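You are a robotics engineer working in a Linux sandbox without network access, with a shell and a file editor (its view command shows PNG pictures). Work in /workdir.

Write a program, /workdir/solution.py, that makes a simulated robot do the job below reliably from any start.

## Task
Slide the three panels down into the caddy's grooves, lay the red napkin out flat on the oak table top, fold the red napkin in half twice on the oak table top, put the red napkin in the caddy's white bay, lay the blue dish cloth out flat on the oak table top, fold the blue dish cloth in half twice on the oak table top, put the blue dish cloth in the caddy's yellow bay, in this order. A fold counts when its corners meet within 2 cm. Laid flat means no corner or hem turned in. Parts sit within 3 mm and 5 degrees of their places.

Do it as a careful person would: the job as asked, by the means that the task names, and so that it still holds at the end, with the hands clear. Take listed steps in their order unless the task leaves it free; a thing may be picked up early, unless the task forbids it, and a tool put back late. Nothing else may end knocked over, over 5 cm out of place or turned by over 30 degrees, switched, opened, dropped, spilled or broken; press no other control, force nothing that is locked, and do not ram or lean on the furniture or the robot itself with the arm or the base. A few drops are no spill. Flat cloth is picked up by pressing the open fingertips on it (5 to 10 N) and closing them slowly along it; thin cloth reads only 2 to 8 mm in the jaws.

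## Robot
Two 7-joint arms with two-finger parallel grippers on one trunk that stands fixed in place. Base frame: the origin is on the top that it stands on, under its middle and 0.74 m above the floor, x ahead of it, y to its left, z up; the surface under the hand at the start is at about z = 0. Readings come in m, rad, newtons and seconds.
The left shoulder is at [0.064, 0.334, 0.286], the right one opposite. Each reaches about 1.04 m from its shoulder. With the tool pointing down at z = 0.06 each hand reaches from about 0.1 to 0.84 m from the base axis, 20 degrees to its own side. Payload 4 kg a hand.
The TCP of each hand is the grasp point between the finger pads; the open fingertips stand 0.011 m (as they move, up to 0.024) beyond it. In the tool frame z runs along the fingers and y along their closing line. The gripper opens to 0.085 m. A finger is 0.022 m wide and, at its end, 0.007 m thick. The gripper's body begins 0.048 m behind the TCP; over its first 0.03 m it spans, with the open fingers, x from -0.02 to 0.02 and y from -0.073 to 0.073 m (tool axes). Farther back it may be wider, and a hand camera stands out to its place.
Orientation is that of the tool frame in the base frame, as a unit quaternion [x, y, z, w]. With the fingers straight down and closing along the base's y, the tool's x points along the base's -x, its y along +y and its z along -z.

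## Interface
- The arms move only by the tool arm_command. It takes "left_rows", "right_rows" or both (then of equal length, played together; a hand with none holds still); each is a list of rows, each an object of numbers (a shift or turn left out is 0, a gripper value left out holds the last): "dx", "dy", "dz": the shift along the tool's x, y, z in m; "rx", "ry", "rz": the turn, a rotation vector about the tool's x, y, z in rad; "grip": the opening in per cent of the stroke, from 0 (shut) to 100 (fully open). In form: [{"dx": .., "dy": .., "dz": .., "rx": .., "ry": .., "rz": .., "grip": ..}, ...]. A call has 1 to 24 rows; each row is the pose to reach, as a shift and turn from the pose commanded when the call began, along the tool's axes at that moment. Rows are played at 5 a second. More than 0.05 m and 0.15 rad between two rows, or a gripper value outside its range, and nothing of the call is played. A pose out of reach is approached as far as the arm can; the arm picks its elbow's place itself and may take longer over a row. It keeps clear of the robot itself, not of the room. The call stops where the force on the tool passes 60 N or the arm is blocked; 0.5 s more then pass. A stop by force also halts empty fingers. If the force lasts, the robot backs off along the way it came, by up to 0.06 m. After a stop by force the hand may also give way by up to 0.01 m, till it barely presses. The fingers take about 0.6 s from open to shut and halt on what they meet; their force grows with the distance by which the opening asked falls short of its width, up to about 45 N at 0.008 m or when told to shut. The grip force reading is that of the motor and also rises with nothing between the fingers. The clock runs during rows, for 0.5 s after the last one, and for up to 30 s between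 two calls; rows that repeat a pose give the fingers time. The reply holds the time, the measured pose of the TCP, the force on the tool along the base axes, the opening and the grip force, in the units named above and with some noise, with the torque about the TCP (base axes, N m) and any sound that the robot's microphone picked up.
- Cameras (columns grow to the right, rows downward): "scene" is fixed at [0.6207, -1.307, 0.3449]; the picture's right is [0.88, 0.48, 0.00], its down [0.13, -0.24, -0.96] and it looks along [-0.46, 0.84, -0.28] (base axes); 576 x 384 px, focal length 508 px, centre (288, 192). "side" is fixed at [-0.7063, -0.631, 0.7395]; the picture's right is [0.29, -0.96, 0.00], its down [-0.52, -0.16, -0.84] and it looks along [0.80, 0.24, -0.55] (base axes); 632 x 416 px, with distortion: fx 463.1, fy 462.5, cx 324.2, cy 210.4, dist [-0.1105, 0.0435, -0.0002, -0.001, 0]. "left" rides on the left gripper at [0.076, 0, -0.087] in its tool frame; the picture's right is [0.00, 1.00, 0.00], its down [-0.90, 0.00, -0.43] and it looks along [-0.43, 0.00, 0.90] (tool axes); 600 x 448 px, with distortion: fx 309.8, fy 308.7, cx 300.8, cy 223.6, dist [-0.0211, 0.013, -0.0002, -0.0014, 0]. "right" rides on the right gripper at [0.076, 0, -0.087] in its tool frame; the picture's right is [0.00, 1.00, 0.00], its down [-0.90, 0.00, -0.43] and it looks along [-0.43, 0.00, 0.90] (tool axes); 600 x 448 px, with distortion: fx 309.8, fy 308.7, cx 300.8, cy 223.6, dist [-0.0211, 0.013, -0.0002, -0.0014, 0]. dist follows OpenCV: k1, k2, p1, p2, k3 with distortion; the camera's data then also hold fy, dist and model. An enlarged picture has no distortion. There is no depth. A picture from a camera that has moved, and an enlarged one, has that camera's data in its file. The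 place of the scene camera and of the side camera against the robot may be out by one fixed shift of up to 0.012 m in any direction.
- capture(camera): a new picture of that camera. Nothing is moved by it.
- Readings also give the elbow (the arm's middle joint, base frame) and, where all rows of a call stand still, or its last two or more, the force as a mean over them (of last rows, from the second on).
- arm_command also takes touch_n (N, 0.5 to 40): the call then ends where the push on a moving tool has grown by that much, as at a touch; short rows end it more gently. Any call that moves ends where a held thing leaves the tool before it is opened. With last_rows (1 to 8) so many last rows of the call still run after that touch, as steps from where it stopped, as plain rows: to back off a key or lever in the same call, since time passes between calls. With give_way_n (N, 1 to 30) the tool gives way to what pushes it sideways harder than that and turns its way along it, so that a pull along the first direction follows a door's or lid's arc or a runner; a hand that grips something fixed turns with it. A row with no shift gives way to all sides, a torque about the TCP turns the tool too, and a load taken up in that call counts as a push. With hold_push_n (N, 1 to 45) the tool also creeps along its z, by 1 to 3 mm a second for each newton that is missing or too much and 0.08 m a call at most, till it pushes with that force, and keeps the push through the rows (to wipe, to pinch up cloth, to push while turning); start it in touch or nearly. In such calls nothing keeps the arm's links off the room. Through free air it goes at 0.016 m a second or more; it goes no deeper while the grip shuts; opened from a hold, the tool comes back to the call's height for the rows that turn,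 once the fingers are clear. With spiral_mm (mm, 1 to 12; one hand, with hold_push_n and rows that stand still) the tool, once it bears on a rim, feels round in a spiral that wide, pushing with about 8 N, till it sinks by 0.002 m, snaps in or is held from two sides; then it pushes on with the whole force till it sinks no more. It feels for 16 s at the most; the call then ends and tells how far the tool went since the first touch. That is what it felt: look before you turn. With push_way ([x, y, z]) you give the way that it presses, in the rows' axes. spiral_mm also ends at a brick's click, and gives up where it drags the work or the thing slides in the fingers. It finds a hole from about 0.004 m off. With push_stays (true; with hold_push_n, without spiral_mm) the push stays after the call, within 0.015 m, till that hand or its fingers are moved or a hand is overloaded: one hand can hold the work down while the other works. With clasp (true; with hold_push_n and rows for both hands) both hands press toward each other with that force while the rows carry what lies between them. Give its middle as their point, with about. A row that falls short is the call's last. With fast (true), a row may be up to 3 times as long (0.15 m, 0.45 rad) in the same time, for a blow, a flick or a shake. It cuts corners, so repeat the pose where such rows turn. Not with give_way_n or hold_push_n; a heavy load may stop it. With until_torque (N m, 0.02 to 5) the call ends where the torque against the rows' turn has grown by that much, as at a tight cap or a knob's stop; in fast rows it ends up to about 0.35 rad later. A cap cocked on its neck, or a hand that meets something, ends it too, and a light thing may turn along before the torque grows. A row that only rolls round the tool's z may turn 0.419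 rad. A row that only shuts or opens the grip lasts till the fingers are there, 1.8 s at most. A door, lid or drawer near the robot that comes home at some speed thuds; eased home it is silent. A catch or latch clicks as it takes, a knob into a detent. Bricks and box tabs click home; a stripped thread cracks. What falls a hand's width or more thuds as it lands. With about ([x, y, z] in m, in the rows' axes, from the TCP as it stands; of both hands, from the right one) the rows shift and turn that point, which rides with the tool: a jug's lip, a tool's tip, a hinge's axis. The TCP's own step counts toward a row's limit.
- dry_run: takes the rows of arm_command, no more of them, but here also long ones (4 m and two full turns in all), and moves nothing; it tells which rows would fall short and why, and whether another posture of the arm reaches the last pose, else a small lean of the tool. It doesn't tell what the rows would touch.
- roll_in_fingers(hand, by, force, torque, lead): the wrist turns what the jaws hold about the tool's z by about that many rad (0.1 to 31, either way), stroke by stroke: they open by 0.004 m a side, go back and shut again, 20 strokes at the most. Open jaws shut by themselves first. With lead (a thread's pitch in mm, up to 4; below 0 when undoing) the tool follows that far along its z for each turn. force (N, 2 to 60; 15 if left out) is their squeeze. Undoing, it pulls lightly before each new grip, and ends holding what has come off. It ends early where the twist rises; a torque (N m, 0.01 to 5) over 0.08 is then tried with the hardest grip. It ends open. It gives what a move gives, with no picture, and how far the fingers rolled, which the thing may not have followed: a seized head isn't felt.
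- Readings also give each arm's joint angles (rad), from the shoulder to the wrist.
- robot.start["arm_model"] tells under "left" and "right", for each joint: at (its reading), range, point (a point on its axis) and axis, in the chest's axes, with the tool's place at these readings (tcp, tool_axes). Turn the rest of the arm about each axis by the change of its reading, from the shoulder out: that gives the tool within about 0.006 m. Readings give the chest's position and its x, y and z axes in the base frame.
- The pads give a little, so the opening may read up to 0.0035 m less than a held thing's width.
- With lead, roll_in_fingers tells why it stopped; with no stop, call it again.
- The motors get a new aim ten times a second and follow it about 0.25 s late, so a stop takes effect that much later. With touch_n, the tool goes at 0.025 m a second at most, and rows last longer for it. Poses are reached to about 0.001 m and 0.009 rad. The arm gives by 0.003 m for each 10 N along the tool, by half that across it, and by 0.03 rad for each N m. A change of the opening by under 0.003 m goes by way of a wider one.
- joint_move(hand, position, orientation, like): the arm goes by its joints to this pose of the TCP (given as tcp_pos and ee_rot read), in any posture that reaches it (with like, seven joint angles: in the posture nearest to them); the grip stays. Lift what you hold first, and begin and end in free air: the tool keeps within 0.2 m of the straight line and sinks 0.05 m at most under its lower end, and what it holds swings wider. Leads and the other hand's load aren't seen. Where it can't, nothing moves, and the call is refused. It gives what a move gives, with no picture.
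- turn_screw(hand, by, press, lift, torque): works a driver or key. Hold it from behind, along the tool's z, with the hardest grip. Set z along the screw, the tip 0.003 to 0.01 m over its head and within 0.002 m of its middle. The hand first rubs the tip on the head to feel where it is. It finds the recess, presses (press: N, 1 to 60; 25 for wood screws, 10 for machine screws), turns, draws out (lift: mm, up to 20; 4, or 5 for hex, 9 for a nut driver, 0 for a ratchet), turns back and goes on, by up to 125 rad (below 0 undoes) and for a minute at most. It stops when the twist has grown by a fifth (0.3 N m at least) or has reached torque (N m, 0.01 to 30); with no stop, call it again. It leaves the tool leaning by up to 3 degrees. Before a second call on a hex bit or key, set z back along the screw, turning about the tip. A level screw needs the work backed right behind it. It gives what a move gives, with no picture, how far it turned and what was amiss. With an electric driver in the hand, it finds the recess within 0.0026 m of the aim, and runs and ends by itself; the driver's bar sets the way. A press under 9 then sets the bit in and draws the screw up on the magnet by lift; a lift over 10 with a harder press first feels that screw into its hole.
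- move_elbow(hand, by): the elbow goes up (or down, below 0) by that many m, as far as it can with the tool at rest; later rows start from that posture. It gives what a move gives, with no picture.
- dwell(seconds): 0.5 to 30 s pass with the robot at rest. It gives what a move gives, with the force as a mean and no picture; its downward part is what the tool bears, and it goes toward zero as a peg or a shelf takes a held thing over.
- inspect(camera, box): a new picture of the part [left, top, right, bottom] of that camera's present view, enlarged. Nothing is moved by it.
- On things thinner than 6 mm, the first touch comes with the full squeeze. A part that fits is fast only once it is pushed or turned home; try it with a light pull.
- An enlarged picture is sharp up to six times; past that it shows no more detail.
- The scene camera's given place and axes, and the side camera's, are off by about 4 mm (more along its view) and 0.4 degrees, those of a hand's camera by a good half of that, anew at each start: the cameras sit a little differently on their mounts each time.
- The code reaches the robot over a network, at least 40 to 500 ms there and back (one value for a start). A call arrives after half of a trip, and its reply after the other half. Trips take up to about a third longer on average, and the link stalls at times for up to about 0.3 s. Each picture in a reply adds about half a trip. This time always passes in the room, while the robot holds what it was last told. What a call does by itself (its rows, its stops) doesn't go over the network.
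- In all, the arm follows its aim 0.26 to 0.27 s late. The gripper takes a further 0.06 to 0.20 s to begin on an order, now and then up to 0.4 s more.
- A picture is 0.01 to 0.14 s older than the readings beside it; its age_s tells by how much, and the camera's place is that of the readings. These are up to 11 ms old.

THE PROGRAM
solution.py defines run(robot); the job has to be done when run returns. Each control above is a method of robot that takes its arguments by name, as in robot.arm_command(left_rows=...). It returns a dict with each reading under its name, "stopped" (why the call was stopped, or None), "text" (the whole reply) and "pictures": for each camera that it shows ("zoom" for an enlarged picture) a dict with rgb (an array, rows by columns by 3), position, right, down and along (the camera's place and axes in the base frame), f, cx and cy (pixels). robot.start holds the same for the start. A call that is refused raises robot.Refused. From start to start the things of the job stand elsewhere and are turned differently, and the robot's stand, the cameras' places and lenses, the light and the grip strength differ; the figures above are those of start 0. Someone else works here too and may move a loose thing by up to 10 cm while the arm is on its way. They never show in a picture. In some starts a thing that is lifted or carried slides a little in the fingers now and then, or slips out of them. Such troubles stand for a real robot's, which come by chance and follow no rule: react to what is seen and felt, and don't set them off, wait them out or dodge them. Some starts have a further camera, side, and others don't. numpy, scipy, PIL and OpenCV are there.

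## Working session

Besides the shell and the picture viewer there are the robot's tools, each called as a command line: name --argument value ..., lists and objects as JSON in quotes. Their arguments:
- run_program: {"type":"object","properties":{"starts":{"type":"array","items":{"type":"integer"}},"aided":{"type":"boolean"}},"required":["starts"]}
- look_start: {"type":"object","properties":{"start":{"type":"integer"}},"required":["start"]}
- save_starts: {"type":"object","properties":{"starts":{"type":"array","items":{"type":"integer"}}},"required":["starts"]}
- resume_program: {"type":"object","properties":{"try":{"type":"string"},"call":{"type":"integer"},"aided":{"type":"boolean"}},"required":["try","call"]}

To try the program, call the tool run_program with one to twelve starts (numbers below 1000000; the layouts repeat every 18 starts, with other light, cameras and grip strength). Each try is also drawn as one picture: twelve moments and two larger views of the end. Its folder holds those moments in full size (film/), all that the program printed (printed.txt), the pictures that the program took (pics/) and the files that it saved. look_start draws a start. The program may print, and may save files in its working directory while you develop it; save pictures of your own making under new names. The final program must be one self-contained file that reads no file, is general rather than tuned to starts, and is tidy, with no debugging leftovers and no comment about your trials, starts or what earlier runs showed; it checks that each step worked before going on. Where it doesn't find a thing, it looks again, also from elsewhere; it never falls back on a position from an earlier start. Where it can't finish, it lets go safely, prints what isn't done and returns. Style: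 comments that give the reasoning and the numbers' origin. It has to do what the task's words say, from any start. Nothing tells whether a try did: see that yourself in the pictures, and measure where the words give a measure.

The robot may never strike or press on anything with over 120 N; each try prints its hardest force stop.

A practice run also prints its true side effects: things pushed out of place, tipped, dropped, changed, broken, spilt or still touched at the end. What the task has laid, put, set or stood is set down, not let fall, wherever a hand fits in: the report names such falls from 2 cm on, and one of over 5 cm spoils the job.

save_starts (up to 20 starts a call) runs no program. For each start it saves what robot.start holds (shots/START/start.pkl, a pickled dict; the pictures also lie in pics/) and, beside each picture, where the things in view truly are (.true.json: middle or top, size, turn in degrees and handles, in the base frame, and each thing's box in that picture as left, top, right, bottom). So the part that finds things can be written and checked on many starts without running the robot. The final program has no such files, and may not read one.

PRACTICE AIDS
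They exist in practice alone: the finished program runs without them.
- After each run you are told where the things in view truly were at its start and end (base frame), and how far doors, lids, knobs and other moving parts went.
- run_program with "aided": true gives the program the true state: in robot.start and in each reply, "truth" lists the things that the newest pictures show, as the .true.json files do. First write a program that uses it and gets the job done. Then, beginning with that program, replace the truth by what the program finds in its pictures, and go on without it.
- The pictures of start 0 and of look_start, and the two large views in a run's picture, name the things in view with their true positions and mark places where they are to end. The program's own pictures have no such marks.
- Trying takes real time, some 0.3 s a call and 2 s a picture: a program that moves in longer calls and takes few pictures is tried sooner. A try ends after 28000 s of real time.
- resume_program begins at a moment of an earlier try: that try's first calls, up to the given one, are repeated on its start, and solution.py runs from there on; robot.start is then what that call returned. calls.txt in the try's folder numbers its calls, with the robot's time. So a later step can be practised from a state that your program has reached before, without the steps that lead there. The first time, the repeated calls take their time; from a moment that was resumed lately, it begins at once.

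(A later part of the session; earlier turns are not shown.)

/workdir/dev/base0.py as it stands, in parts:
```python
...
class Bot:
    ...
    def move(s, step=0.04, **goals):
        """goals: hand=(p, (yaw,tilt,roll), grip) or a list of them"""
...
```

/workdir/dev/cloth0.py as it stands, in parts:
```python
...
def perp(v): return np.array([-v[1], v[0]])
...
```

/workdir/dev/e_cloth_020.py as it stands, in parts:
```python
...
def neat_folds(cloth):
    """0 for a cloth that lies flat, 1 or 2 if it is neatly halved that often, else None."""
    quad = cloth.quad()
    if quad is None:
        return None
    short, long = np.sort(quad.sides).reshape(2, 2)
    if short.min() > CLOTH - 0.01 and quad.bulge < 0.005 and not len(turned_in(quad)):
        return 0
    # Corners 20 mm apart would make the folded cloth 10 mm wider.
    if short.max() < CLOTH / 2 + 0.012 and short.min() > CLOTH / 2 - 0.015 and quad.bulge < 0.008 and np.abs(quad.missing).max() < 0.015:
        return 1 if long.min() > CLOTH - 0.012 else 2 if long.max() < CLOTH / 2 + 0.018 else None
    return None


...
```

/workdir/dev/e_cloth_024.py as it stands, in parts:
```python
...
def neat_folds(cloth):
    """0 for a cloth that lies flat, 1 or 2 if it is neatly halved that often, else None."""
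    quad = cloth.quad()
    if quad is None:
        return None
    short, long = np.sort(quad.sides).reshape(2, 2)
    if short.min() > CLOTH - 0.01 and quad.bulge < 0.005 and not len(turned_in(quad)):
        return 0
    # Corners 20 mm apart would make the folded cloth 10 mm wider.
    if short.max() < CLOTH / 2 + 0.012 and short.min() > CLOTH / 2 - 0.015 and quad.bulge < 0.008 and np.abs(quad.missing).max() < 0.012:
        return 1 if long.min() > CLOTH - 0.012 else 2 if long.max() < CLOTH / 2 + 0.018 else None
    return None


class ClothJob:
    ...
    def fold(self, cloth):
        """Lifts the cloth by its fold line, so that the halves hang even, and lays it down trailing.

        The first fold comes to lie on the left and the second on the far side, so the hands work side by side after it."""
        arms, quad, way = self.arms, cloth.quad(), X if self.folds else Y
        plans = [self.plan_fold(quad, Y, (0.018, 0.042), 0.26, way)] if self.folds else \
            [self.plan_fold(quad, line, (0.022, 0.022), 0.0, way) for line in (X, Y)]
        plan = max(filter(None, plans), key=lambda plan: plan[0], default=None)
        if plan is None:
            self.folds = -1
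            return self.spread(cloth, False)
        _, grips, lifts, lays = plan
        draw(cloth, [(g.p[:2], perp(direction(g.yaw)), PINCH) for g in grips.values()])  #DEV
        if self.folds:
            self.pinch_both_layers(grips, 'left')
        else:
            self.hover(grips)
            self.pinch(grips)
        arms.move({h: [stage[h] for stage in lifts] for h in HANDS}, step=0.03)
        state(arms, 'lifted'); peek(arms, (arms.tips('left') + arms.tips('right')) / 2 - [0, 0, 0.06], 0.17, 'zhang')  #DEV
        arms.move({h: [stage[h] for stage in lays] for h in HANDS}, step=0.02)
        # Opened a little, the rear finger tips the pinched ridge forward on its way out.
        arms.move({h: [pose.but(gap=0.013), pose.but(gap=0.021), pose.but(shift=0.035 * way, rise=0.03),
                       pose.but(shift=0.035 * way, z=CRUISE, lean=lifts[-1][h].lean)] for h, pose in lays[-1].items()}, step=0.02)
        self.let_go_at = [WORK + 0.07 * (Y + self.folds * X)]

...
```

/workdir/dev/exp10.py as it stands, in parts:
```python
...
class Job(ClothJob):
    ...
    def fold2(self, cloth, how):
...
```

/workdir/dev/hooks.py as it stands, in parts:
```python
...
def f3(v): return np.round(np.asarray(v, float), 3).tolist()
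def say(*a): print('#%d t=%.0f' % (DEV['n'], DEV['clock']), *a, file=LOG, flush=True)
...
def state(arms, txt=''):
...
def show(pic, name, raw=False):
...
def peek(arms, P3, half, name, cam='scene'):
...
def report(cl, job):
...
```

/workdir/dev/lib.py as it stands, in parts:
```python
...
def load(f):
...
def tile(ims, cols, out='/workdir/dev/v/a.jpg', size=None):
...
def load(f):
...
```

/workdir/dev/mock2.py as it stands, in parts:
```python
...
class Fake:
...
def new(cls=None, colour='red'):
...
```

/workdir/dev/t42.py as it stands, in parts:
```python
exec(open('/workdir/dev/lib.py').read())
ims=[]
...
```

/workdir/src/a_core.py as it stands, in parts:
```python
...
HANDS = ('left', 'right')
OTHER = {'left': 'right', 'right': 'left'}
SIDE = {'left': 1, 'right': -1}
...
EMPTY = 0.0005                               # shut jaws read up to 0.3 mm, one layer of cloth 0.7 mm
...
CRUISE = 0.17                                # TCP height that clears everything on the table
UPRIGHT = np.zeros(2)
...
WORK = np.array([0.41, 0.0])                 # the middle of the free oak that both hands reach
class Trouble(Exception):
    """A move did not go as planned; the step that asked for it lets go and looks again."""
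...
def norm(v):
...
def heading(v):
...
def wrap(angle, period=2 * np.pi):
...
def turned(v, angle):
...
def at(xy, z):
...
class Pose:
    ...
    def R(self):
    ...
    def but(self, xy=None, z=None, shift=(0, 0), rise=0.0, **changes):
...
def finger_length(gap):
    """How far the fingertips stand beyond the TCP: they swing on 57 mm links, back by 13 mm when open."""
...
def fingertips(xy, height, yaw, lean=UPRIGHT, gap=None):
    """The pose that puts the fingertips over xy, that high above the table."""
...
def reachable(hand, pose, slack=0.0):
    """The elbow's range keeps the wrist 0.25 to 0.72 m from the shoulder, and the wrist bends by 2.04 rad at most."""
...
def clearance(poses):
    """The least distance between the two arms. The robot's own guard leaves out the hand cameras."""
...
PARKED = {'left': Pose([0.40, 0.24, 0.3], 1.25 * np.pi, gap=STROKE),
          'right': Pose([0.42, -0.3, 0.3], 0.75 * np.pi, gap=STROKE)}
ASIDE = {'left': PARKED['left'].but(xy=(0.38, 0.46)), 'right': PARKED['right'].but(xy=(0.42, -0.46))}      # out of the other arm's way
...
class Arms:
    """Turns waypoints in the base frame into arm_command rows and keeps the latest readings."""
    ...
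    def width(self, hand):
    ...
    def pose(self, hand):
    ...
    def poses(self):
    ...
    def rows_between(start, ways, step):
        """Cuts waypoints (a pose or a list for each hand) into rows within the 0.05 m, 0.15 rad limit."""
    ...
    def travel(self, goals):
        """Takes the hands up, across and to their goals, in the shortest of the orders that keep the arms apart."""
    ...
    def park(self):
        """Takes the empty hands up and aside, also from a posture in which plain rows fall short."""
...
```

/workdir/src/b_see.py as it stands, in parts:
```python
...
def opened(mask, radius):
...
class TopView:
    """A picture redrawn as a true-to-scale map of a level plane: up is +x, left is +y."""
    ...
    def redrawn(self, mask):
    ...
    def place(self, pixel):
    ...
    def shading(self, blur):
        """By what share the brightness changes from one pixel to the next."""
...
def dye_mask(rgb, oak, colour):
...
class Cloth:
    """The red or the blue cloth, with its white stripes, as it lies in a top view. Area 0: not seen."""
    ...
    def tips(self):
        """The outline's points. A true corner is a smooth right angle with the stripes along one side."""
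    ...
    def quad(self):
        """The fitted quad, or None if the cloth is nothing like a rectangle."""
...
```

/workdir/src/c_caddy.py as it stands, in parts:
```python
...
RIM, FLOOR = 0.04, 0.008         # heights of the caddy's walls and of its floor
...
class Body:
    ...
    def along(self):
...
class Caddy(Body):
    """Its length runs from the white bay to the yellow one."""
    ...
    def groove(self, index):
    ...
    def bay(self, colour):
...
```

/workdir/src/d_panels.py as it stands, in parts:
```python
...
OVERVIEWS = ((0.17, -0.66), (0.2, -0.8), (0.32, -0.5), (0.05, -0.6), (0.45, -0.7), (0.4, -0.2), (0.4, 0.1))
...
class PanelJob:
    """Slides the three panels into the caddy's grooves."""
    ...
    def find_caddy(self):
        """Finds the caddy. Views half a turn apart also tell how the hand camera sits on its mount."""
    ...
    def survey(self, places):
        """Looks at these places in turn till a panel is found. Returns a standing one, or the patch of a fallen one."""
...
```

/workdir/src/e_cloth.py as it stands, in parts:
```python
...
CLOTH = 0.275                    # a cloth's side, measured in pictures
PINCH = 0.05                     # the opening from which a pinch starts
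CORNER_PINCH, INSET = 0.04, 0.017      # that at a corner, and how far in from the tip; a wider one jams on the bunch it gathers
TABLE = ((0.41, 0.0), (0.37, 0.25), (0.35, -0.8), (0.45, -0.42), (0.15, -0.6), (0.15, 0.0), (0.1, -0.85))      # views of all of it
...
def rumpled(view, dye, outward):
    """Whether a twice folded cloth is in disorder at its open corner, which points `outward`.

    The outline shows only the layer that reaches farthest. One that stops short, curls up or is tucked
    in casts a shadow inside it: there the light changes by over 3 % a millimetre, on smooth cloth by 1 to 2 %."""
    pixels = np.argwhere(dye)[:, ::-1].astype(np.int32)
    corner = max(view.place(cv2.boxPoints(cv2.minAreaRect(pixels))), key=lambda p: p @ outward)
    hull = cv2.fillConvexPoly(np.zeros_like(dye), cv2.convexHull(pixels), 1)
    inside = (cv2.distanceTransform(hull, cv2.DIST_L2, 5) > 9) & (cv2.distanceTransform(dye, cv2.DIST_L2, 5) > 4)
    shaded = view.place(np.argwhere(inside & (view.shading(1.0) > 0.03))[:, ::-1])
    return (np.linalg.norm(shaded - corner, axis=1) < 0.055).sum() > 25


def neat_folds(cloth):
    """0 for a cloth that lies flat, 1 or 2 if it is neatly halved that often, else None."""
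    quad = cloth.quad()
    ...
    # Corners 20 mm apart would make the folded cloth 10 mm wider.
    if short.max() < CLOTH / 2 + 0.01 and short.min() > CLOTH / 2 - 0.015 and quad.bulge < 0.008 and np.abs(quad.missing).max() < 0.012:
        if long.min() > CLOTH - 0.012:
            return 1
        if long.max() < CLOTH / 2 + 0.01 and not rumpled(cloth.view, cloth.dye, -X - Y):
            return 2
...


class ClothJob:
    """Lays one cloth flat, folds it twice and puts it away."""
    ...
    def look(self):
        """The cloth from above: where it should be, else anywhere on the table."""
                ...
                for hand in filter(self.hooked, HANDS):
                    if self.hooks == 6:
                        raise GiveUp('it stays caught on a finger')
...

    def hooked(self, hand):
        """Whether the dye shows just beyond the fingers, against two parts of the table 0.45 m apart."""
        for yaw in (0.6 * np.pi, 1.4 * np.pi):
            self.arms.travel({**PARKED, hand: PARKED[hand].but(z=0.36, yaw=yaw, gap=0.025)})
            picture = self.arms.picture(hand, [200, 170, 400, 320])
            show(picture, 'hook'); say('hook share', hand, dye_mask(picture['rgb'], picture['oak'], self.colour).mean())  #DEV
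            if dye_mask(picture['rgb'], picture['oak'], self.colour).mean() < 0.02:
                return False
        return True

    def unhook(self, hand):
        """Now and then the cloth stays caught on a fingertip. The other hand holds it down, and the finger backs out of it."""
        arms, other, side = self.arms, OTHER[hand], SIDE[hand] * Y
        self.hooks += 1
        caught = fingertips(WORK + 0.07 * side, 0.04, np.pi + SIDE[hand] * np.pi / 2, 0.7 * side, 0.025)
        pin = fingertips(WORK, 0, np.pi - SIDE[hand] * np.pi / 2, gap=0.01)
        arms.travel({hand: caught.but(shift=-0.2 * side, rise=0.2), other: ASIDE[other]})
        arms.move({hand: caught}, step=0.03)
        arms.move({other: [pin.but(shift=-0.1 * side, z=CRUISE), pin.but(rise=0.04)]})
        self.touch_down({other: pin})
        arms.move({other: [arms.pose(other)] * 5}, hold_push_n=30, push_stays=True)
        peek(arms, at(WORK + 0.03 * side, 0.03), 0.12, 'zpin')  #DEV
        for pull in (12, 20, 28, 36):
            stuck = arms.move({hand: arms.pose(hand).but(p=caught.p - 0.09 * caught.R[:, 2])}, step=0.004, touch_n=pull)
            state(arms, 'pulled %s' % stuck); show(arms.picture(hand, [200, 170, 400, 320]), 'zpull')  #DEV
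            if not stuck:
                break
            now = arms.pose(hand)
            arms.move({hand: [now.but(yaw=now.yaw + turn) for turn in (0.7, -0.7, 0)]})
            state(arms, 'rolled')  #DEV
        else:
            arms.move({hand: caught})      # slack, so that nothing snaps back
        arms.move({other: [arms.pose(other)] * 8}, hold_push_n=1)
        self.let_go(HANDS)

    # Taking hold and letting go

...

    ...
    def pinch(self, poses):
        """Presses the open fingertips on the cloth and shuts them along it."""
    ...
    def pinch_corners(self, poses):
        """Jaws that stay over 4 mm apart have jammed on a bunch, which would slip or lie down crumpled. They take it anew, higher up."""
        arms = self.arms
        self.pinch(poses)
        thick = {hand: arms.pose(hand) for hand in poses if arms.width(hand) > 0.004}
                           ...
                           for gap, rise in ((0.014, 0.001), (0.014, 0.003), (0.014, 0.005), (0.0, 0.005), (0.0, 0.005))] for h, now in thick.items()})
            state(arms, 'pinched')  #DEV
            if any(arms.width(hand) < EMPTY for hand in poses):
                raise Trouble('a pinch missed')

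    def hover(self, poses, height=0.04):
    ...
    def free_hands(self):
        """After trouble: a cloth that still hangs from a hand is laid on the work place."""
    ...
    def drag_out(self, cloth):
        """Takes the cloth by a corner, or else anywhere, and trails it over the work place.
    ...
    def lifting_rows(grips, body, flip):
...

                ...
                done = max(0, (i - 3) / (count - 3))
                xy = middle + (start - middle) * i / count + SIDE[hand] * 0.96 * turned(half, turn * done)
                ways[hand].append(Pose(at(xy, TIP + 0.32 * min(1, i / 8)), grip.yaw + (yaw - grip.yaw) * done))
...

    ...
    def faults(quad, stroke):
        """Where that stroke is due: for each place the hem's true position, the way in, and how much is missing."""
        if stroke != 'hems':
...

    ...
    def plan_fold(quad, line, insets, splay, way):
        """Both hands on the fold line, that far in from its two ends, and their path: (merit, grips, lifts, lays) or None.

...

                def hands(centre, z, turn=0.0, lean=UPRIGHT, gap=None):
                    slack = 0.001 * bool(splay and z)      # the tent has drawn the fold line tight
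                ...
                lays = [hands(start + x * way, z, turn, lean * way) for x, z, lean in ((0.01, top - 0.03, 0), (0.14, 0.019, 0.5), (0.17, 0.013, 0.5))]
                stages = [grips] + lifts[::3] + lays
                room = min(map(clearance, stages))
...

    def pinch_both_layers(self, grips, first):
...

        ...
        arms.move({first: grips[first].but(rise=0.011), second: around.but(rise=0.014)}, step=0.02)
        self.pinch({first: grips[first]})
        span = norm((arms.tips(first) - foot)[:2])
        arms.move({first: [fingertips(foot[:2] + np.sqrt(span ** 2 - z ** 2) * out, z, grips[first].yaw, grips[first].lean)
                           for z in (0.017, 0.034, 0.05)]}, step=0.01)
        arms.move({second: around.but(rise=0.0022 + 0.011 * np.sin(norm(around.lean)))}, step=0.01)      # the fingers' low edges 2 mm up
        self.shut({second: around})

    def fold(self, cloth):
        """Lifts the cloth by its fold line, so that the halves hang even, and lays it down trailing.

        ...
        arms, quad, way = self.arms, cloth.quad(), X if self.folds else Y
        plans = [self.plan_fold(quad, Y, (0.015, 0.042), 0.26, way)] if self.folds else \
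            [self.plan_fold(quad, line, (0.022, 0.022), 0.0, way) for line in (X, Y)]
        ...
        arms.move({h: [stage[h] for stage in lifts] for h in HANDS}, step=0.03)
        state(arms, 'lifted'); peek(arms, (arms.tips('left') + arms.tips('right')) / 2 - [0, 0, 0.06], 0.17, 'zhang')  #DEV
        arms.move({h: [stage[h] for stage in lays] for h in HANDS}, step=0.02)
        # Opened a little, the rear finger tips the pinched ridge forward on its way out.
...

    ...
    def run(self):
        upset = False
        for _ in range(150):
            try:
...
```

```bash
cd /workdir && cat dev/exp20.py dev/exp19.py dev/mk.sh dev/build.py; sed -n 1,60p dev/mock2.py
```

```text
_row = Arms.row
def row(self, hand, pose):
    r = _row(self, hand, pose)
    if DEV.get('fake') == hand: r['grip'] = 0.0
    return r
Arms.row = row
_let_go, _trail = ClothJob.let_go, ClothJob.trail
def let_go(self, hands, gap=0.03):
    if DEV.get('fake'): peek(self.arms, at(WORK, 0.03), 0.15, 'zend'); DEV['fake'] = None
    _let_go(self, hands, gap)
ClothJob.let_go = let_go
def trail(self, hand):
    DEV['fake'] = hand
    say('HOOKED?', hand, self.hooked(hand))
    self.unhook(hand)
ClothJob.trail = trail
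def run(robot):
    arms = Arms(robot); panels = PanelJob(arms)
    if DEV.get('mock'): panels.run()
    else: panels.find_caddy(); panels.survey([np.array(xy) for xy in OVERVIEWS[1:2]])
    say('PANELS DONE')
    job = ClothJob(arms, panels, 'red' if start_id(robot) % 2 or DEV.get('mock') else 'blue')
    for k in range(2):
        try:
            cloth = job.look(); report(cloth, job); job.drag_out(cloth)
        except Trouble as trouble:
            say('TROUBLE', trouble); state(arms); DEV['fake'] = None; job.free_hands()
    report(job.look(), job)
    arms.park()
def look_low(arms, P, angles, theta, d, name):
    for a in angles:
        u = direction(a); C = np.asarray(P) + d * at(np.sin(theta) * u, np.cos(theta))
        for k in (-1, 0, 1):
            pose = Pose(C, heading(-u) + 2 * np.pi * k, (theta - 0.155) * u, STROKE); pose = pose.but(p=pose.p - pose.R @ CAMERA)
            if reachable('right', pose):
                arms.travel({'right': pose}); arms.move({'right': pose})
                return show(dict(rgb=arms.picture('right', [170, 30, 430, 225])['rgb'][::-1, ::-1]), name)
    say('no low view')
_is_put_away = ClothJob.is_put_away
def is_put_away(self):
    ok = _is_put_away(self)
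    if self.colour == 'red':
        look_low(self.arms, at(self.panels.caddy.bay('red') + [-0.045, 0.02], FLOOR), (3.45, 3.6, 3.75, 3.9), 1.0, 0.24, 'zlowbay')
    return True
ClothJob.is_put_away = is_put_away
Caddy.bay = lambda self, colour: self.groove((0.5 if colour == 'red' else -0.5) * np.sign(self.along[0]))
def run(robot):
    global TAUT, CORNER_PINCH, INSET
    DEV['limit'] = 2500
    arms = Arms(robot); panels = PanelJob(arms)
    if DEV.get('mock'): panels.run()
    else: panels.find_caddy(); panels.survey([np.array(xy) for xy in OVERVIEWS[1:]])
    say('PANELS DONE')
    job = ClothJob(arms, panels, 'red'); upset = False; n = 0
    CORNER_PINCH, INSET = 0.05, 0.021
    try:
        while time.time() - DEV['t0'] < 850 and n < DEV.get('mock', 99):
            try:
                n += 1
                if upset: job.free_hands()
                upset = False
                cloth = job.look(); report(cloth, job)
                if norm(cloth.centre - WORK) > 0.2: job.drag_out(cloth)
                else:
                    TAUT = int(DEV['rng'].choice([4, 8, 14])); DEV['tag'] = 'flip%d' % TAUT
                    job.spread(cloth, True)
                    if DEV.get('mock'): job.unhook('left'); arms.park(); job.unhook('right')
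            except Trouble as trouble:
                say('TROUBLE', trouble); state(arms); dev_guard(trouble); upset = True
        TAUT, CORNER_PINCH, INSET = 2, 0.04, 0.017; job.lifts = 0
        say('NORMAL')
        if upset: job.free_hands()
        job.run(); say('RED DONE')
        if time.time() - DEV['t0'] < 1750:
            job = ClothJob(arms, panels, 'blue'); job.run(); say('BLUE DONE')
    except GiveUp as e: say('GIVEUP', e)
    arms.park()
#!/bin/bash
# mk.sh : kinematic mock of solution.py
cd /workdir
P=$(ls runs/021_start60/p0*.pkl | grep -v 'look\|zhover')
W=${W:-0.003} PRE="$(cat dev/pre.txt)
Caddy.edge_points = lambda *a: (0,0,0,1)
$EXTRA" timeout 550 python3 dev/mock.py 6 $P | tail -${N:-5}
echo troubles: $(grep -c TROUBLE /tmp/mock/log.txt)
"""build.py [exp.py | final | dev] : writes solution.py"""
import sys, glob, re
mode = sys.argv[1] if len(sys.argv) > 1 else 'dev'
src = '\n\n'.join(open(f).read().rstrip('\n') + '\n' for f in sorted(glob.glob('/workdir/src/*.py')))
if mode == 'final':
    src = ''.join(l for l in src.splitlines(True) if '#DEV' not in l)
else:
    src += open('/workdir/dev/hooks.py').read()
    if mode != 'dev': src += open(mode).read()
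    src += '''
_run = run
def run(robot):
    try: _run(robot)
    except Exception: say(traceback.format_exc()); print('EXC', traceback.format_exc().splitlines()[-1])
    say('END real=%.0f' % (time.time() - DEV['t0']))
'''
out = sys.argv[2] if len(sys.argv) > 2 else '/workdir/solution.py'
open(out, 'w').write(src); compile(src, 'solution', 'exec')
print(len(src.splitlines()), 'lines')
"""exec this: gives m (solution module), new() -> (arms, job), Fake(angle, a, b, centre)"""
import sys, os, pickle, numpy as np, cv2, importlib.util, time
src = open('/workdir/dev/mock.py').read().split("os.makedirs('/tmp/mock'")[0]; exec(src)
os.makedirs('/tmp/mock', exist_ok=True); os.chdir('/tmp/mock')
spec = importlib.util.spec_from_file_location('sol', '/workdir/solution.py'); m = importlib.util.module_from_spec(spec); spec.loader.exec_module(m)
for name in ('peek', 'draw', 'show'): setattr(m, name, lambda *a, **k: None)
class Fake:
    def __init__(s, ang, a, b, c=None):
        c = m.WORK if c is None else np.array(c); u = m.direction(ang); v = m.perp(u); s.centre = c; s.area = a * b
        s.corners = np.array([c - u * a / 2 - v * b / 2, c + u * a / 2 - v * b / 2, c + u * a / 2 + v * b / 2, c - u * a / 2 + v * b / 2])
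        s.edges = np.roll(s.corners, -1, 0) - s.corners; s.sides = np.linalg.norm(s.edges, axis=1); s.u = u
    axis = m.Quad.axis
    def quad(s): return s
    def stripes(s): return s.u
def new(cls=None, colour='red'):
    r = Robot(1, []); a = m.Arms(r); a.picture = lambda *x, **k: None
    p = m.PanelJob(a); p.caddy = m.Caddy([0.19, -0.545], 0.1); p.known = lambda: []
    a.look_down('right', m.WORK, 0.6, np.pi)
    return a, (cls or m.ClothJob)(a, p, colour)
```

```bash
cd /workdir && cat > dev/t44.py <<'EOF'
exec(open('/workdir/dev/lib.py').read())
fs=sorted(glob.glob('/workdir/runs/02[1346]_start*/p*fold2.pkl')+glob.glob('/workdir/runs/02[346]_start*/p*bay.pkl'))
out=[]
for f in fs:
    p=load(f); col='red' if 'red' in os.path.basename(f) else 'blue'
    if 'bay' in f:
        view=TopView(p,p['position'][:2],0.16,FLOOR+0.005); d=np.array([1,1]) if '023_' in f else np.array([-1,1]); mx=0
        dye=opened(view.redrawn(dye_mask(p['rgb'],p['oak'],col)),2)
    else:
        cl=Cloth(TopView(p,WORK,0.27),col)
        if not cl.area or cl.quad() is None: continue
        view,dye,d=cl.view,cl.dye,-X-Y; mx=cl.quad().sides.max()*1e3
    pixels = np.argwhere(dye)[:, ::-1].astype(np.int32)
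    corner = max(view.place(cv2.boxPoints(cv2.minAreaRect(pixels))), key=lambda p: p @ d)
    hull = cv2.distanceTransform(cv2.fillConvexPoly(np.zeros_like(dye), cv2.convexHull(pixels), 1), cv2.DIST_L2, 5)
    sc=[]
    for deep in (9,15):
        inside = (hull > deep) & (cv2.distanceTransform(dye, cv2.DIST_L2, 5) > 4)
        pts=np.argwhere(inside); near=np.linalg.norm(view.place(pts[:,::-1])-corner,axis=1)<0.06
        v=np.sort(view.shading(1.0)[inside][near])[::-1]; sc.append(v[25]*1e3 if len(v)>25 else 0)
    z=FLOOR+0.005 if 'bay' in f else 0.002
    v=TopView(p,corner-0.03*d,0.045,z,0.0004); im=v.rgb.astype(np.float32); m=np.median(im.max(2)[dye_mask(v.rgb,p['oak'],col)])
    im=np.clip((im/m)**1.6*170,0,255).astype(np.uint8)[:,:,::-1].copy()
    if 'bay' in f: im=np.ascontiguousarray(np.rot90(im,2 if '023_' in f else 1))
    cv2.line(im,(10,215),(60,215),(0,255,255),2)
    cv2.putText(im,'%s:%s %.0f/%.0f %.0f'%(f[23:26].strip('/'),os.path.basename(f)[1:4],*sc,mx),(3,16),0,0.55,(0,255,255),2)
    out.append((sc[1],sc[0],im))
out.sort(key=lambda o:-max(o[0],0.7*o[1]))
tile([o[2] for o in out[:40]],8)
EOF
python3 dev/t44.py
```

```text
(no output)
```

View /workdir/dev/v/a.jpg

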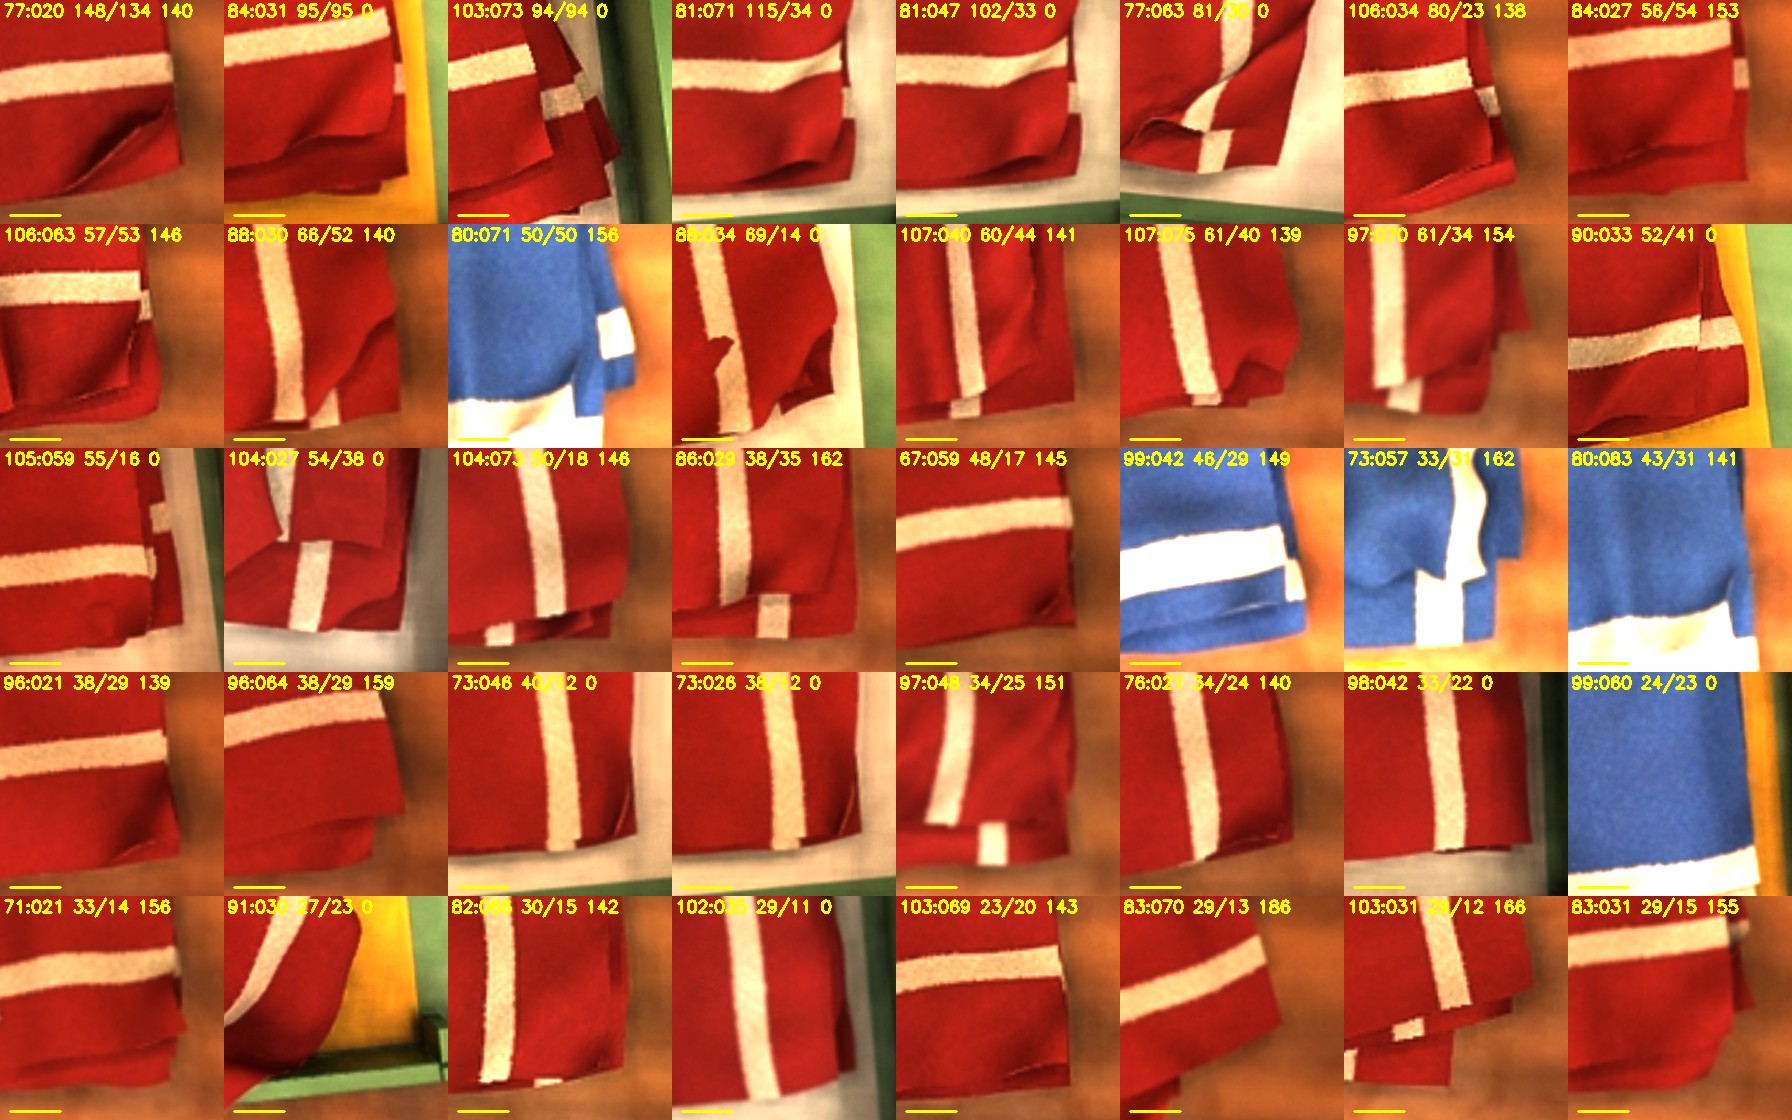

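```bash
cd /workdir && cp src/e_cloth.py dev/e_cloth_026.py && python3 - <<'EOF'
import re
p='src/e_cloth.py'; s=open(p).read()
def rep(a,b,n=1):
    global s
    assert s.count(a)==n,(a,s.count(a)); s=s.replace(a,b)
rep("CORNER_PINCH, INSET = 0.04, 0.017      # that at a corner, and how far in from the tip; a wider one jams on the bunch it gathers",
    "CORNER_PINCH, INSET = 0.045, 0.019     # that at a corner, and how far in from the tip; less slips, and more jams on a bunch\n"
    "DEEPER = 0.02                    # jaws that shut round a raised ridge hold 38 mm of it, a pinch 18 mm")
rep("""    in casts a shadow inside it: there the light changes by over 3 % a millimetre, on smooth cloth by 1 to 2 %.\"\"\"""",
    """    in casts a shadow inside it: there the light changes by over 3 % a millimetre, on smooth cloth by 1 to 2 %.
    A corner that is 20 mm off lies at least 15 mm inside the outline.\"\"\"""")
rep("cv2.DIST_L2, 5) > 9) &","cv2.DIST_L2, 5) > 15) &")
rep("axis=1) < 0.055).sum() > 25","axis=1) < 0.06).sum() > 25")
rep("short.max() < CLOTH / 2 + 0.01 and","short.max() < CLOTH / 2 + 0.012 and")
rep("np.abs(quad.missing).max() < 0.012:","np.abs(quad.missing).max() < 0.015:")
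rep("if long.max() < CLOTH / 2 + 0.01 and","if long.max() < CLOTH / 2 + 0.013 and")
rep("if self.hooks == 6:","if self.hooks == 5:")
a=s.index("    def hooked(self, hand):"); b=s.index("    # Taking hold and letting go")
s=s[:a]+'''    def hooked(self, hand):
        """Whether the dye shows right at the fingertips, against two parts of the table."""
        for yaw in (0.6 * np.pi, 1.4 * np.pi):
            self.arms.travel({**PARKED, hand: PARKED[hand].but(z=0.36, yaw=yaw, gap=0.025)})
            picture = self.arms.picture(hand, [240, 232, 360, 312])
            show(picture, 'hook'); say('hook share', hand, dye_mask(picture['rgb'], picture['oak'], self.colour).mean())  #DEV
            if dye_mask(picture['rgb'], picture['oak'], self.colour).mean() < 0.03:
                return False
        return True

    def unhook(self, hand):
        """Now and then the cloth clings to a pad after the jaws have opened, too fast to be pulled off along the finger.

        The other hand takes hold of it and pulls across the pad, from each of four sides and ever harder."""
        arms, other, side = self.arms, OTHER[hand], SIDE[hand] * Y
        self.hooks += 1
        caught = fingertips(WORK + 0.1 * side, 0.02, np.pi + SIDE[hand] * np.pi / 2, gap=0.03)
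        grip = fingertips(WORK, 0, np.pi - SIDE[hand] * np.pi / 2, -0.35 * side, PINCH)
        arms.travel({hand: caught.but(shift=-0.28 * side, rise=0.28), other: ASIDE[other]})
        arms.move({hand: caught}, step=0.03)
        arms.move({other: [grip.but(shift=-0.1 * side, z=CRUISE), grip.but(rise=0.04)]})
        self.pinch({other: grip})
        slack = fingertips(WORK - 0.01 * side, 0.13, grip.yaw, -0.85 * side)      # a little above the clinging spot
        for pull, quarters in zip(np.repeat((15, 25, 35), 4), (0, 1, 2, 3, 3, 2, 1, 0, 0, 1, 2, 3)):
            arms.move({other: slack, hand: caught.but(rise=0.07, yaw=caught.yaw - SIDE[hand] * quarters * np.pi / 2)}, step=0.02)
            fast = arms.move({other: slack.but(shift=-0.1 * side)}, step=0.005, touch_n=float(pull))
            state(arms, 'pulled %s %s' % (pull, fast)); peek(arms, at(WORK + 0.04 * side, 0.1), 0.15, 'zpull')  #DEV
            if not fast:
                return self.trail(other)
        arms.move({other: slack}, step=0.02)
        self.let_go([other])

'''+s[b:]
rep('''        """Jaws that stay over 4 mm apart have jammed on a bunch, which would slip or lie down crumpled. They take it anew, higher up."""''',
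    '''        """Jaws that stay over 4 mm apart have jammed on a bunch, which would slip or lie down crumpled. They take it anew, higher up.

        Under 1.3 mm they hold no loop, only an edge that would slip too."""''')
rep('''            state(arms, 'pinched')  #DEV
            if any(arms.width(hand) < EMPTY for hand in poses):
                raise Trouble('a pinch missed')
''','''            state(arms, 'pinched')  #DEV
        if any(arms.width(hand) < 0.0013 for hand in poses):
            raise Trouble('a pinch missed')
''')
rep("SIDE[hand] * 0.96 * turned(half, turn * done)","SIDE[hand] * 0.92 * turned(half, turn * done)      # with slack in the hem")
a=s.index("                def hands(centre, z, turn=0.0, lean=UPRIGHT, gap=None):"); b=s.index("                stages = [grips] + lifts[::3] + lays")
s=s[:a]+'''                def pose(h, centre, z, turn, lean):
                    outward, reach, lean_out = turned(out[h], turn), norm(arm[h]), splay
                    if splay and z and h == 'right':
                        # Its deeper grip must lie lower, or on the table farther back; else the fold line arches and the halves ripple.
                        drop = np.clip(z - 0.019, 0, DEEPER * np.cos(lean))
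                        centre, z, reach, lean_out = centre - np.sqrt(DEEPER ** 2 - drop ** 2) * way, z - drop, reach - 0.005, 0.7 * splay
                    return fingertips(centre + reach * outward, z, yaw[h] + turn, lean_out * outward + lean * way, None if z else PINCH)

                def hands(centre, z, turn=0.0, lean=0.0):
                    return {h: pose(h, centre, z, turn, lean) for h in HANDS}
                grips, start = hands(quad.centre, 0), WORK - 0.13 * way
                turn = wrap(heading(way) - heading(perp(line)), np.pi)
                lifts = [hands(quad.centre + f * (start - quad.centre), top, f * turn) for f in np.linspace(0, 1, 7)]
                lays = [hands(start + x * way, z, turn, lean)
                        for x, z, lean in ((0.01, top - 0.03, 0), (0.11, 0.045, 0.39), (0.14, 0.019, 0.5), (0.17, 0.013, 0.5))]
'''+s[b:]
rep('''        self.pinch({first: grips[first]})
        span =''','''        self.pinch({first: grips[first]})
        for _ in range(2):      # a loop of the top layer alone reads under 2.4 mm; the crease it leaves helps the next pinch
            if arms.width(first) < 0.0024:
                arms.move({first: [arms.pose(first).but(gap=0.02, rise=0.004), grips[first].but(rise=0.018)]}, step=0.01)
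                self.pinch({first: grips[first]})
        span =''')
rep("self.plan_fold(quad, Y, (0.015, 0.042), 0.26, way)","self.plan_fold(quad, Y, (0.018, 0.042), 0.26, way)")
rep("for _ in range(150):","for _ in range(100):")
rep("0.17, 'zhang')  #DEV","0.17, 'zhang')  #DEV\n        if self.folds and 'side' in arms.robot.start['pictures']: peek(arms, (arms.tips('left') + arms.tips('right')) / 2 - [0, 0, 0.05], 0.15, 'zside', 'side')  #DEV")
open(p,'w').write(s)
EOF
cat > dev/exp22.py <<'EOF'
Caddy.bay = lambda self, colour: self.groove((0.5 if colour == 'red' else -0.5) * np.sign(self.along[0]))
_row = Arms.row
def row(self, hand, pose):
    r = _row(self, hand, pose)
    if DEV.get('fake') == hand: r['grip'] = 0.0
    return r
Arms.row = row
_let_go, _trail = ClothJob.let_go, ClothJob.trail
def let_go(self, hands, gap=0.03):
    if DEV.get('fake'): DEV['fake'] = None; hands = HANDS
    _let_go(self, hands, gap)
ClothJob.let_go = let_go
def trail(self, hand):
    if DEV.get('fake'):
        h, DEV['fake'] = DEV['fake'], None; _let_go(self, [h])
    elif DEV.pop('test', None):
        DEV['fake'] = hand; say('HOOKED?', hand, self.hooked(hand))
        return self.unhook(hand)
    _trail(self, hand)
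ClothJob.trail = trail
def run(robot):
    DEV['limit'] = 1900
    arms = Arms(robot); panels = PanelJob(arms)
    if DEV.get('mock'): panels.run()
    else: panels.find_caddy(); panels.survey([np.array(xy) for xy in OVERVIEWS[1:]])
    say('PANELS DONE')
    try:
        job = ClothJob(arms, panels, 'red')
        if DEV.get('mock'):
            for h in HANDS: job.unhook(h); arms.park()
        job.run(); say('RED DONE')
        if time.time() - DEV['t0'] < 1500:
            job = ClothJob(arms, panels, 'blue'); DEV['test'] = 1
            try:
                cloth = job.look(); report(cloth, job); job.drag_out(cloth)
            except Trouble as trouble:
                say('TROUBLE', trouble); state(arms); DEV['fake'] = None; job.free_hands()
            job.run(); say('BLUE DONE')
    except GiveUp as e: say('GIVEUP', e)
    arms.park()
EOF
python3 dev/build.py dev/exp22.py && EXTRA="DEV['mock']=1" bash dev/mk.sh; grep -E "TROUBLE|pulled|DONE|GIVEUP|Traceback" /tmp/mock/log.txt | cut -c1-170 | head -20; cat dev/mock.py | sed -n 1,200p | grep -n "touch_n" 
```

```text
1895 lines
#194 t=455 hook share left 0.0
#196 t=459 hook share right 0.0
#222 t=504 GIVEUP it is not to be seen
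#223 t=508 END real=4

troubles: 2
#0 t=0 PANELS DONE
#9 t=29 pulled 15 False real=0 l [0.41, 0.1, 0.114] w0.0300 F[0.4, 0.9, -0.4] j-0.1 | r [0.41, -0.128, 0.146] w0.0030 F[0.6, -0.1, 0.5] j0.6
#22 t=67 pulled 15 False real=0 l [0.41, 0.128, 0.146] w0.0030 F[0.4, 0.9, -0.4] j-0.1 | r [0.41, -0.1, 0.114] w0.0300 F[0.6, -0.1, 0.5] j0.6
#42 t=115 pulled 15 False real=1 l [0.41, 0.1, 0.114] w0.0300 F[0.4, 0.9, -0.4] j-0.1 | r [0.41, -0.128, 0.146] w0.0030 F[0.6, -0.1, 0.5] j0.6
#46 t=125 TROUBLE the cloth hung on a finger
#62 t=166 pulled 15 False real=1 l [0.41, 0.1, 0.114] w0.0300 F[0.4, 0.9, -0.4] j-0.1 | r [0.41, -0.128, 0.146] w0.0030 F[0.6, -0.1, 0.5] j0.6
#66 t=176 TROUBLE the cloth hung on a finger
#222 t=504 GIVEUP it is not to be seen
9:    def arm_command(s, touch_n=None, hold_push_n=None, **kw):
10:        if touch_n and s.r["left_tcp_pos"][2] > 0.2 and "left_rows" in kw: return dict(s.r, stopped="as much as was asked", text="")
20:                if p[2] < 0.024 and touch_n: p[2] = 0.025; stopped = 'as much as was asked'
```

```bash
cd /workdir && cat dev/mock.py | head -45; cat > dev/t45.py <<'EOF'
exec(open('/workdir/dev/mock2.py').read())
_move=m.Arms.move; worst=[9,[]]
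def move(s,ways,step=0.04,**o):
    rows=s.rows_between(s.poses(),ways,step)
    c=min(m.clearance({**s.poses(),**r}) for r in rows); worst[0]=min(worst[0],c)
    for r in rows:
        for h,p in r.items():
            if not m.reachable(h,p,0.1): worst[1].append((h,m.f3(p.p),round(p.yaw,2),m.f3(p.lean)))
    r=_move(s,ways,step,**o)
    return True if o.get('touch_n',0)>=15 else r
m.Arms.move=move
for h in m.HANDS:
    a,j=new(); a.park(); worst[:]=[9,[]]; t=a.reading['clock']; j.unhook(h); a.park(); print('unhook',h,round(worst[0],3),worst[1][:3],a.reading['clock']-t)
for ang in (-0.15,0,0.15):
  for c in ((0.41,0),(0.43,0.02),(0.39,-0.02)):
    a,j=new(); j.folds=1; worst[:]=[9,[]]; j.fold(Fake(ang,0.276,0.138,c)); print('fold2',ang,c,j.folds,round(worst[0],3),worst[1][:3])
q=Fake(0,0.276,0.138); _,g,lifts,lays=j.plan_fold(q,m.Y,(0.018,0.042),0.26,m.X)
for st in [g,lifts[0],lifts[-1]]+lays:
    T={h:st[h].p+m.finger_length(st[h].gap or 0)*st[h].R[:,2] for h in m.HANDS}
    print([(m.f3(T[h]),round(st[h].yaw,2),m.f3(st[h].lean)) for h in m.HANDS],round(m.norm(T['left']-T['right']),4),round(m.clearance(st),3))
a,j=new(); j.folds=0; worst[:]=[9,[]]; j.fold(Fake(0.1,0.276,0.276)); print('fold1',j.folds,round(worst[0],3),worst[1][:3])
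EOF
W=0.003 python3 dev/t45.py
```

```text
"""kinematic stand-in for the robot: mock.py start picfile... (pictures are handed out in turn for look_down)"""
import sys, os, pickle, numpy as np, cv2, importlib.util
from scipy.spatial.transform import Rotation as Rot
class Refused(Exception): pass
class Robot:
    Refused = Refused
    def __init__(s, k, pics):
        s.start = pickle.load(open(f'/workdir/shots/{k}/start.pkl', 'rb')); s.r = dict(s.start); s.pics = pics; s.i = 0
    def arm_command(s, touch_n=None, hold_push_n=None, **kw):
        if touch_n and s.r["left_tcp_pos"][2] > 0.2 and "left_rows" in kw: return dict(s.r, stopped="as much as was asked", text="")
        stopped = None; r = dict(s.r); n = 0
        for h, y0, sg in (('left', .33, 1), ('right', -.33, -1)):
            rows = kw.get(h + '_rows')
            if not rows: continue
            assert 1 <= len(rows) <= 24; n = len(rows)
            p0 = np.array(r[h + '_tcp_pos']); R0 = Rot.from_quat(r[h + '_ee_rot']); lp, lR = p0, R0
            for row in rows:
                p = p0 + R0.apply([row.get(k, 0) for k in ('dx', 'dy', 'dz')]); R = R0 * Rot.from_rotvec([row.get(k, 0) for k in ('rx', 'ry', 'rz')])
                if np.linalg.norm(p - lp) > 0.05 or (lR.inv() * R).magnitude() > 0.15: raise Refused('step %s %s' % (np.linalg.norm(p - lp), (lR.inv() * R).magnitude()))
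                if p[2] < 0.024 and touch_n: p[2] = 0.025; stopped = 'as much as was asked'
                M = R.as_matrix(); w = p - 0.3095 * M[:, 2]; d = np.linalg.norm(w - [0.06, y0, 0.286])
                if not 0.25 < d < 0.725: print('REACH', h, p.round(3), round(d, 3))
                if p[2] < 0.017: print('LOW', h, p.round(3))
                w0 = lp - 0.3095 * lR.as_matrix()[:, 2]
                dy = -(lR.inv() * R).as_rotvec()[2] - (np.arctan2(w[1] - y0, w[0] - .06) - np.arctan2(w0[1] - y0, w0[0] - .06))
                j = list(r[h + '_joint angles']); j[6] -= sg * dy; r[h + '_joint angles'] = j
                if abs(j[6]) > 3.12: print('J7', h, p.round(3), round(j[6], 2))
                if 'grip' in row: r[h + "_gripper_width"] = max(float(os.environ.get("W", 0.002)), row['grip'] * 0.00085)
                lp, lR = p, R
            r[h + '_tcp_pos'] = lp.tolist(); r[h + '_ee_rot'] = lR.as_quat().tolist()
            r[h + '_elbow'] = m.elbow(h, m.Pose.from_axes(lp, lR.as_matrix())).tolist(); r[h + '_grip_force'] = 30 * (r[h + '_gripper_width'] < 0.0025)
        r['clock'] += n / 5 + 0.8; r['stopped'] = stopped; r['text'] = ''; s.r = r
        return r
    def capture(s, camera): return dict(pictures={camera: s.start['pictures'][camera]}, text='', stopped=None)
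    def inspect(s, camera, box):
        if s.i >= len(s.pics): raise KeyboardInterrupt
        f = s.pics[s.i]
        if box == [122, 0, 478, 266]: s.i += 1
        p = pickle.load(open(f, 'rb'))
        if p['rgb'].ndim < 3: p['rgb'] = cv2.imdecode(p['rgb'], 1)
        return dict(pictures=dict(zoom=p), text='', stopped=None)
os.makedirs('/tmp/mock', exist_ok=True); pics = [os.path.abspath(f) for f in sys.argv[2:]]; os.chdir('/tmp/mock'); os.system('rm -f *')
spec = importlib.util.spec_from_file_location('sol', '/workdir/solution.py'); m = importlib.util.module_from_spec(spec); spec.loader.exec_module(m)
exec(os.environ.get('PRE', ''), m.__dict__)
try: m.run(Robot(int(sys.argv[1]), pics))
unhook left 0.026 [] 124.40000000000005
unhook right 0.026 [] 125.40000000000005
fold2 -0.15 (0.41, 0) 1 0.037 [('left', [0.497, 0.057, 0.064], np.float64(4.71), [0.5, 0.26])]
fold2 -0.15 (0.43, 0.02) 1 0.037 [('left', [0.497, 0.057, 0.064], np.float64(4.71), [0.5, 0.26])]
fold2 -0.15 (0.39, -0.02) 1 0.037 [('left', [0.497, 0.057, 0.064], np.float64(4.71), [0.5, 0.26])]
fold2 0 (0.41, 0) 1 0.037 [('left', [0.497, 0.057, 0.064], np.float64(4.71), [0.5, 0.26])]
fold2 0 (0.43, 0.02) 1 0.037 [('left', [0.497, 0.057, 0.064], np.float64(4.71), [0.5, 0.26])]
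fold2 0 (0.39, -0.02) 1 0.037 [('left', [0.497, 0.057, 0.064], np.float64(4.71), [0.5, 0.26])]
fold2 0.15 (0.41, 0) 1 0.037 [('left', [0.497, 0.057, 0.064], np.float64(4.71), [0.5, 0.26])]
fold2 0.15 (0.43, 0.02) 1 0.037 [('left', [0.497, 0.057, 0.064], np.float64(4.71), [0.5, 0.26])]
fold2 0.15 (0.39, -0.02) 1 0.037 [('left', [0.497, 0.057, 0.064], np.float64(4.71), [0.5, 0.26])]
[([0.41, 0.051, 0.0], np.float64(4.71), [0.0, 0.26]), ([0.41, -0.027, 0.0], np.float64(1.57), [0.0, -0.26])] 0.078 0.05
[([0.41, 0.051, 0.163], np.float64(4.71), [0.0, 0.26]), ([0.41, -0.022, 0.143], np.float64(1.57), [0.0, -0.182])] 0.0757 0.039
[([0.28, 0.051, 0.163], np.float64(4.71), [0.0, 0.26]), ([0.28, -0.022, 0.143], np.float64(1.57), [0.0, -0.182])] 0.0757 0.039
[([0.29, 0.051, 0.133], np.float64(4.71), [0.0, 0.26]), ([0.29, -0.022, 0.113], np.float64(1.57), [0.0, -0.182])] 0.0757 0.039
[([0.39, 0.051, 0.045], np.float64(4.71), [0.39, 0.26]), ([0.382, -0.022, 0.027], np.float64(1.57), [0.39, -0.182])] 0.0757 0.037
[([0.42, 0.051, 0.019], np.float64(4.71), [0.5, 0.26]), ([0.4, -0.022, 0.019], np.float64(1.57), [0.5, -0.182])] 0.0757 0.037
[([0.45, 0.051, 0.013], np.float64(4.71), [0.5, 0.26]), ([0.43, -0.022, 0.013], np.float64(1.57), [0.5, -0.182])] 0.0757 0.037
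fold1 0 0.038 []
```

```bash
cd /workdir && cp solution.py dev/last_exp22.py
```

```text
(no output)
```

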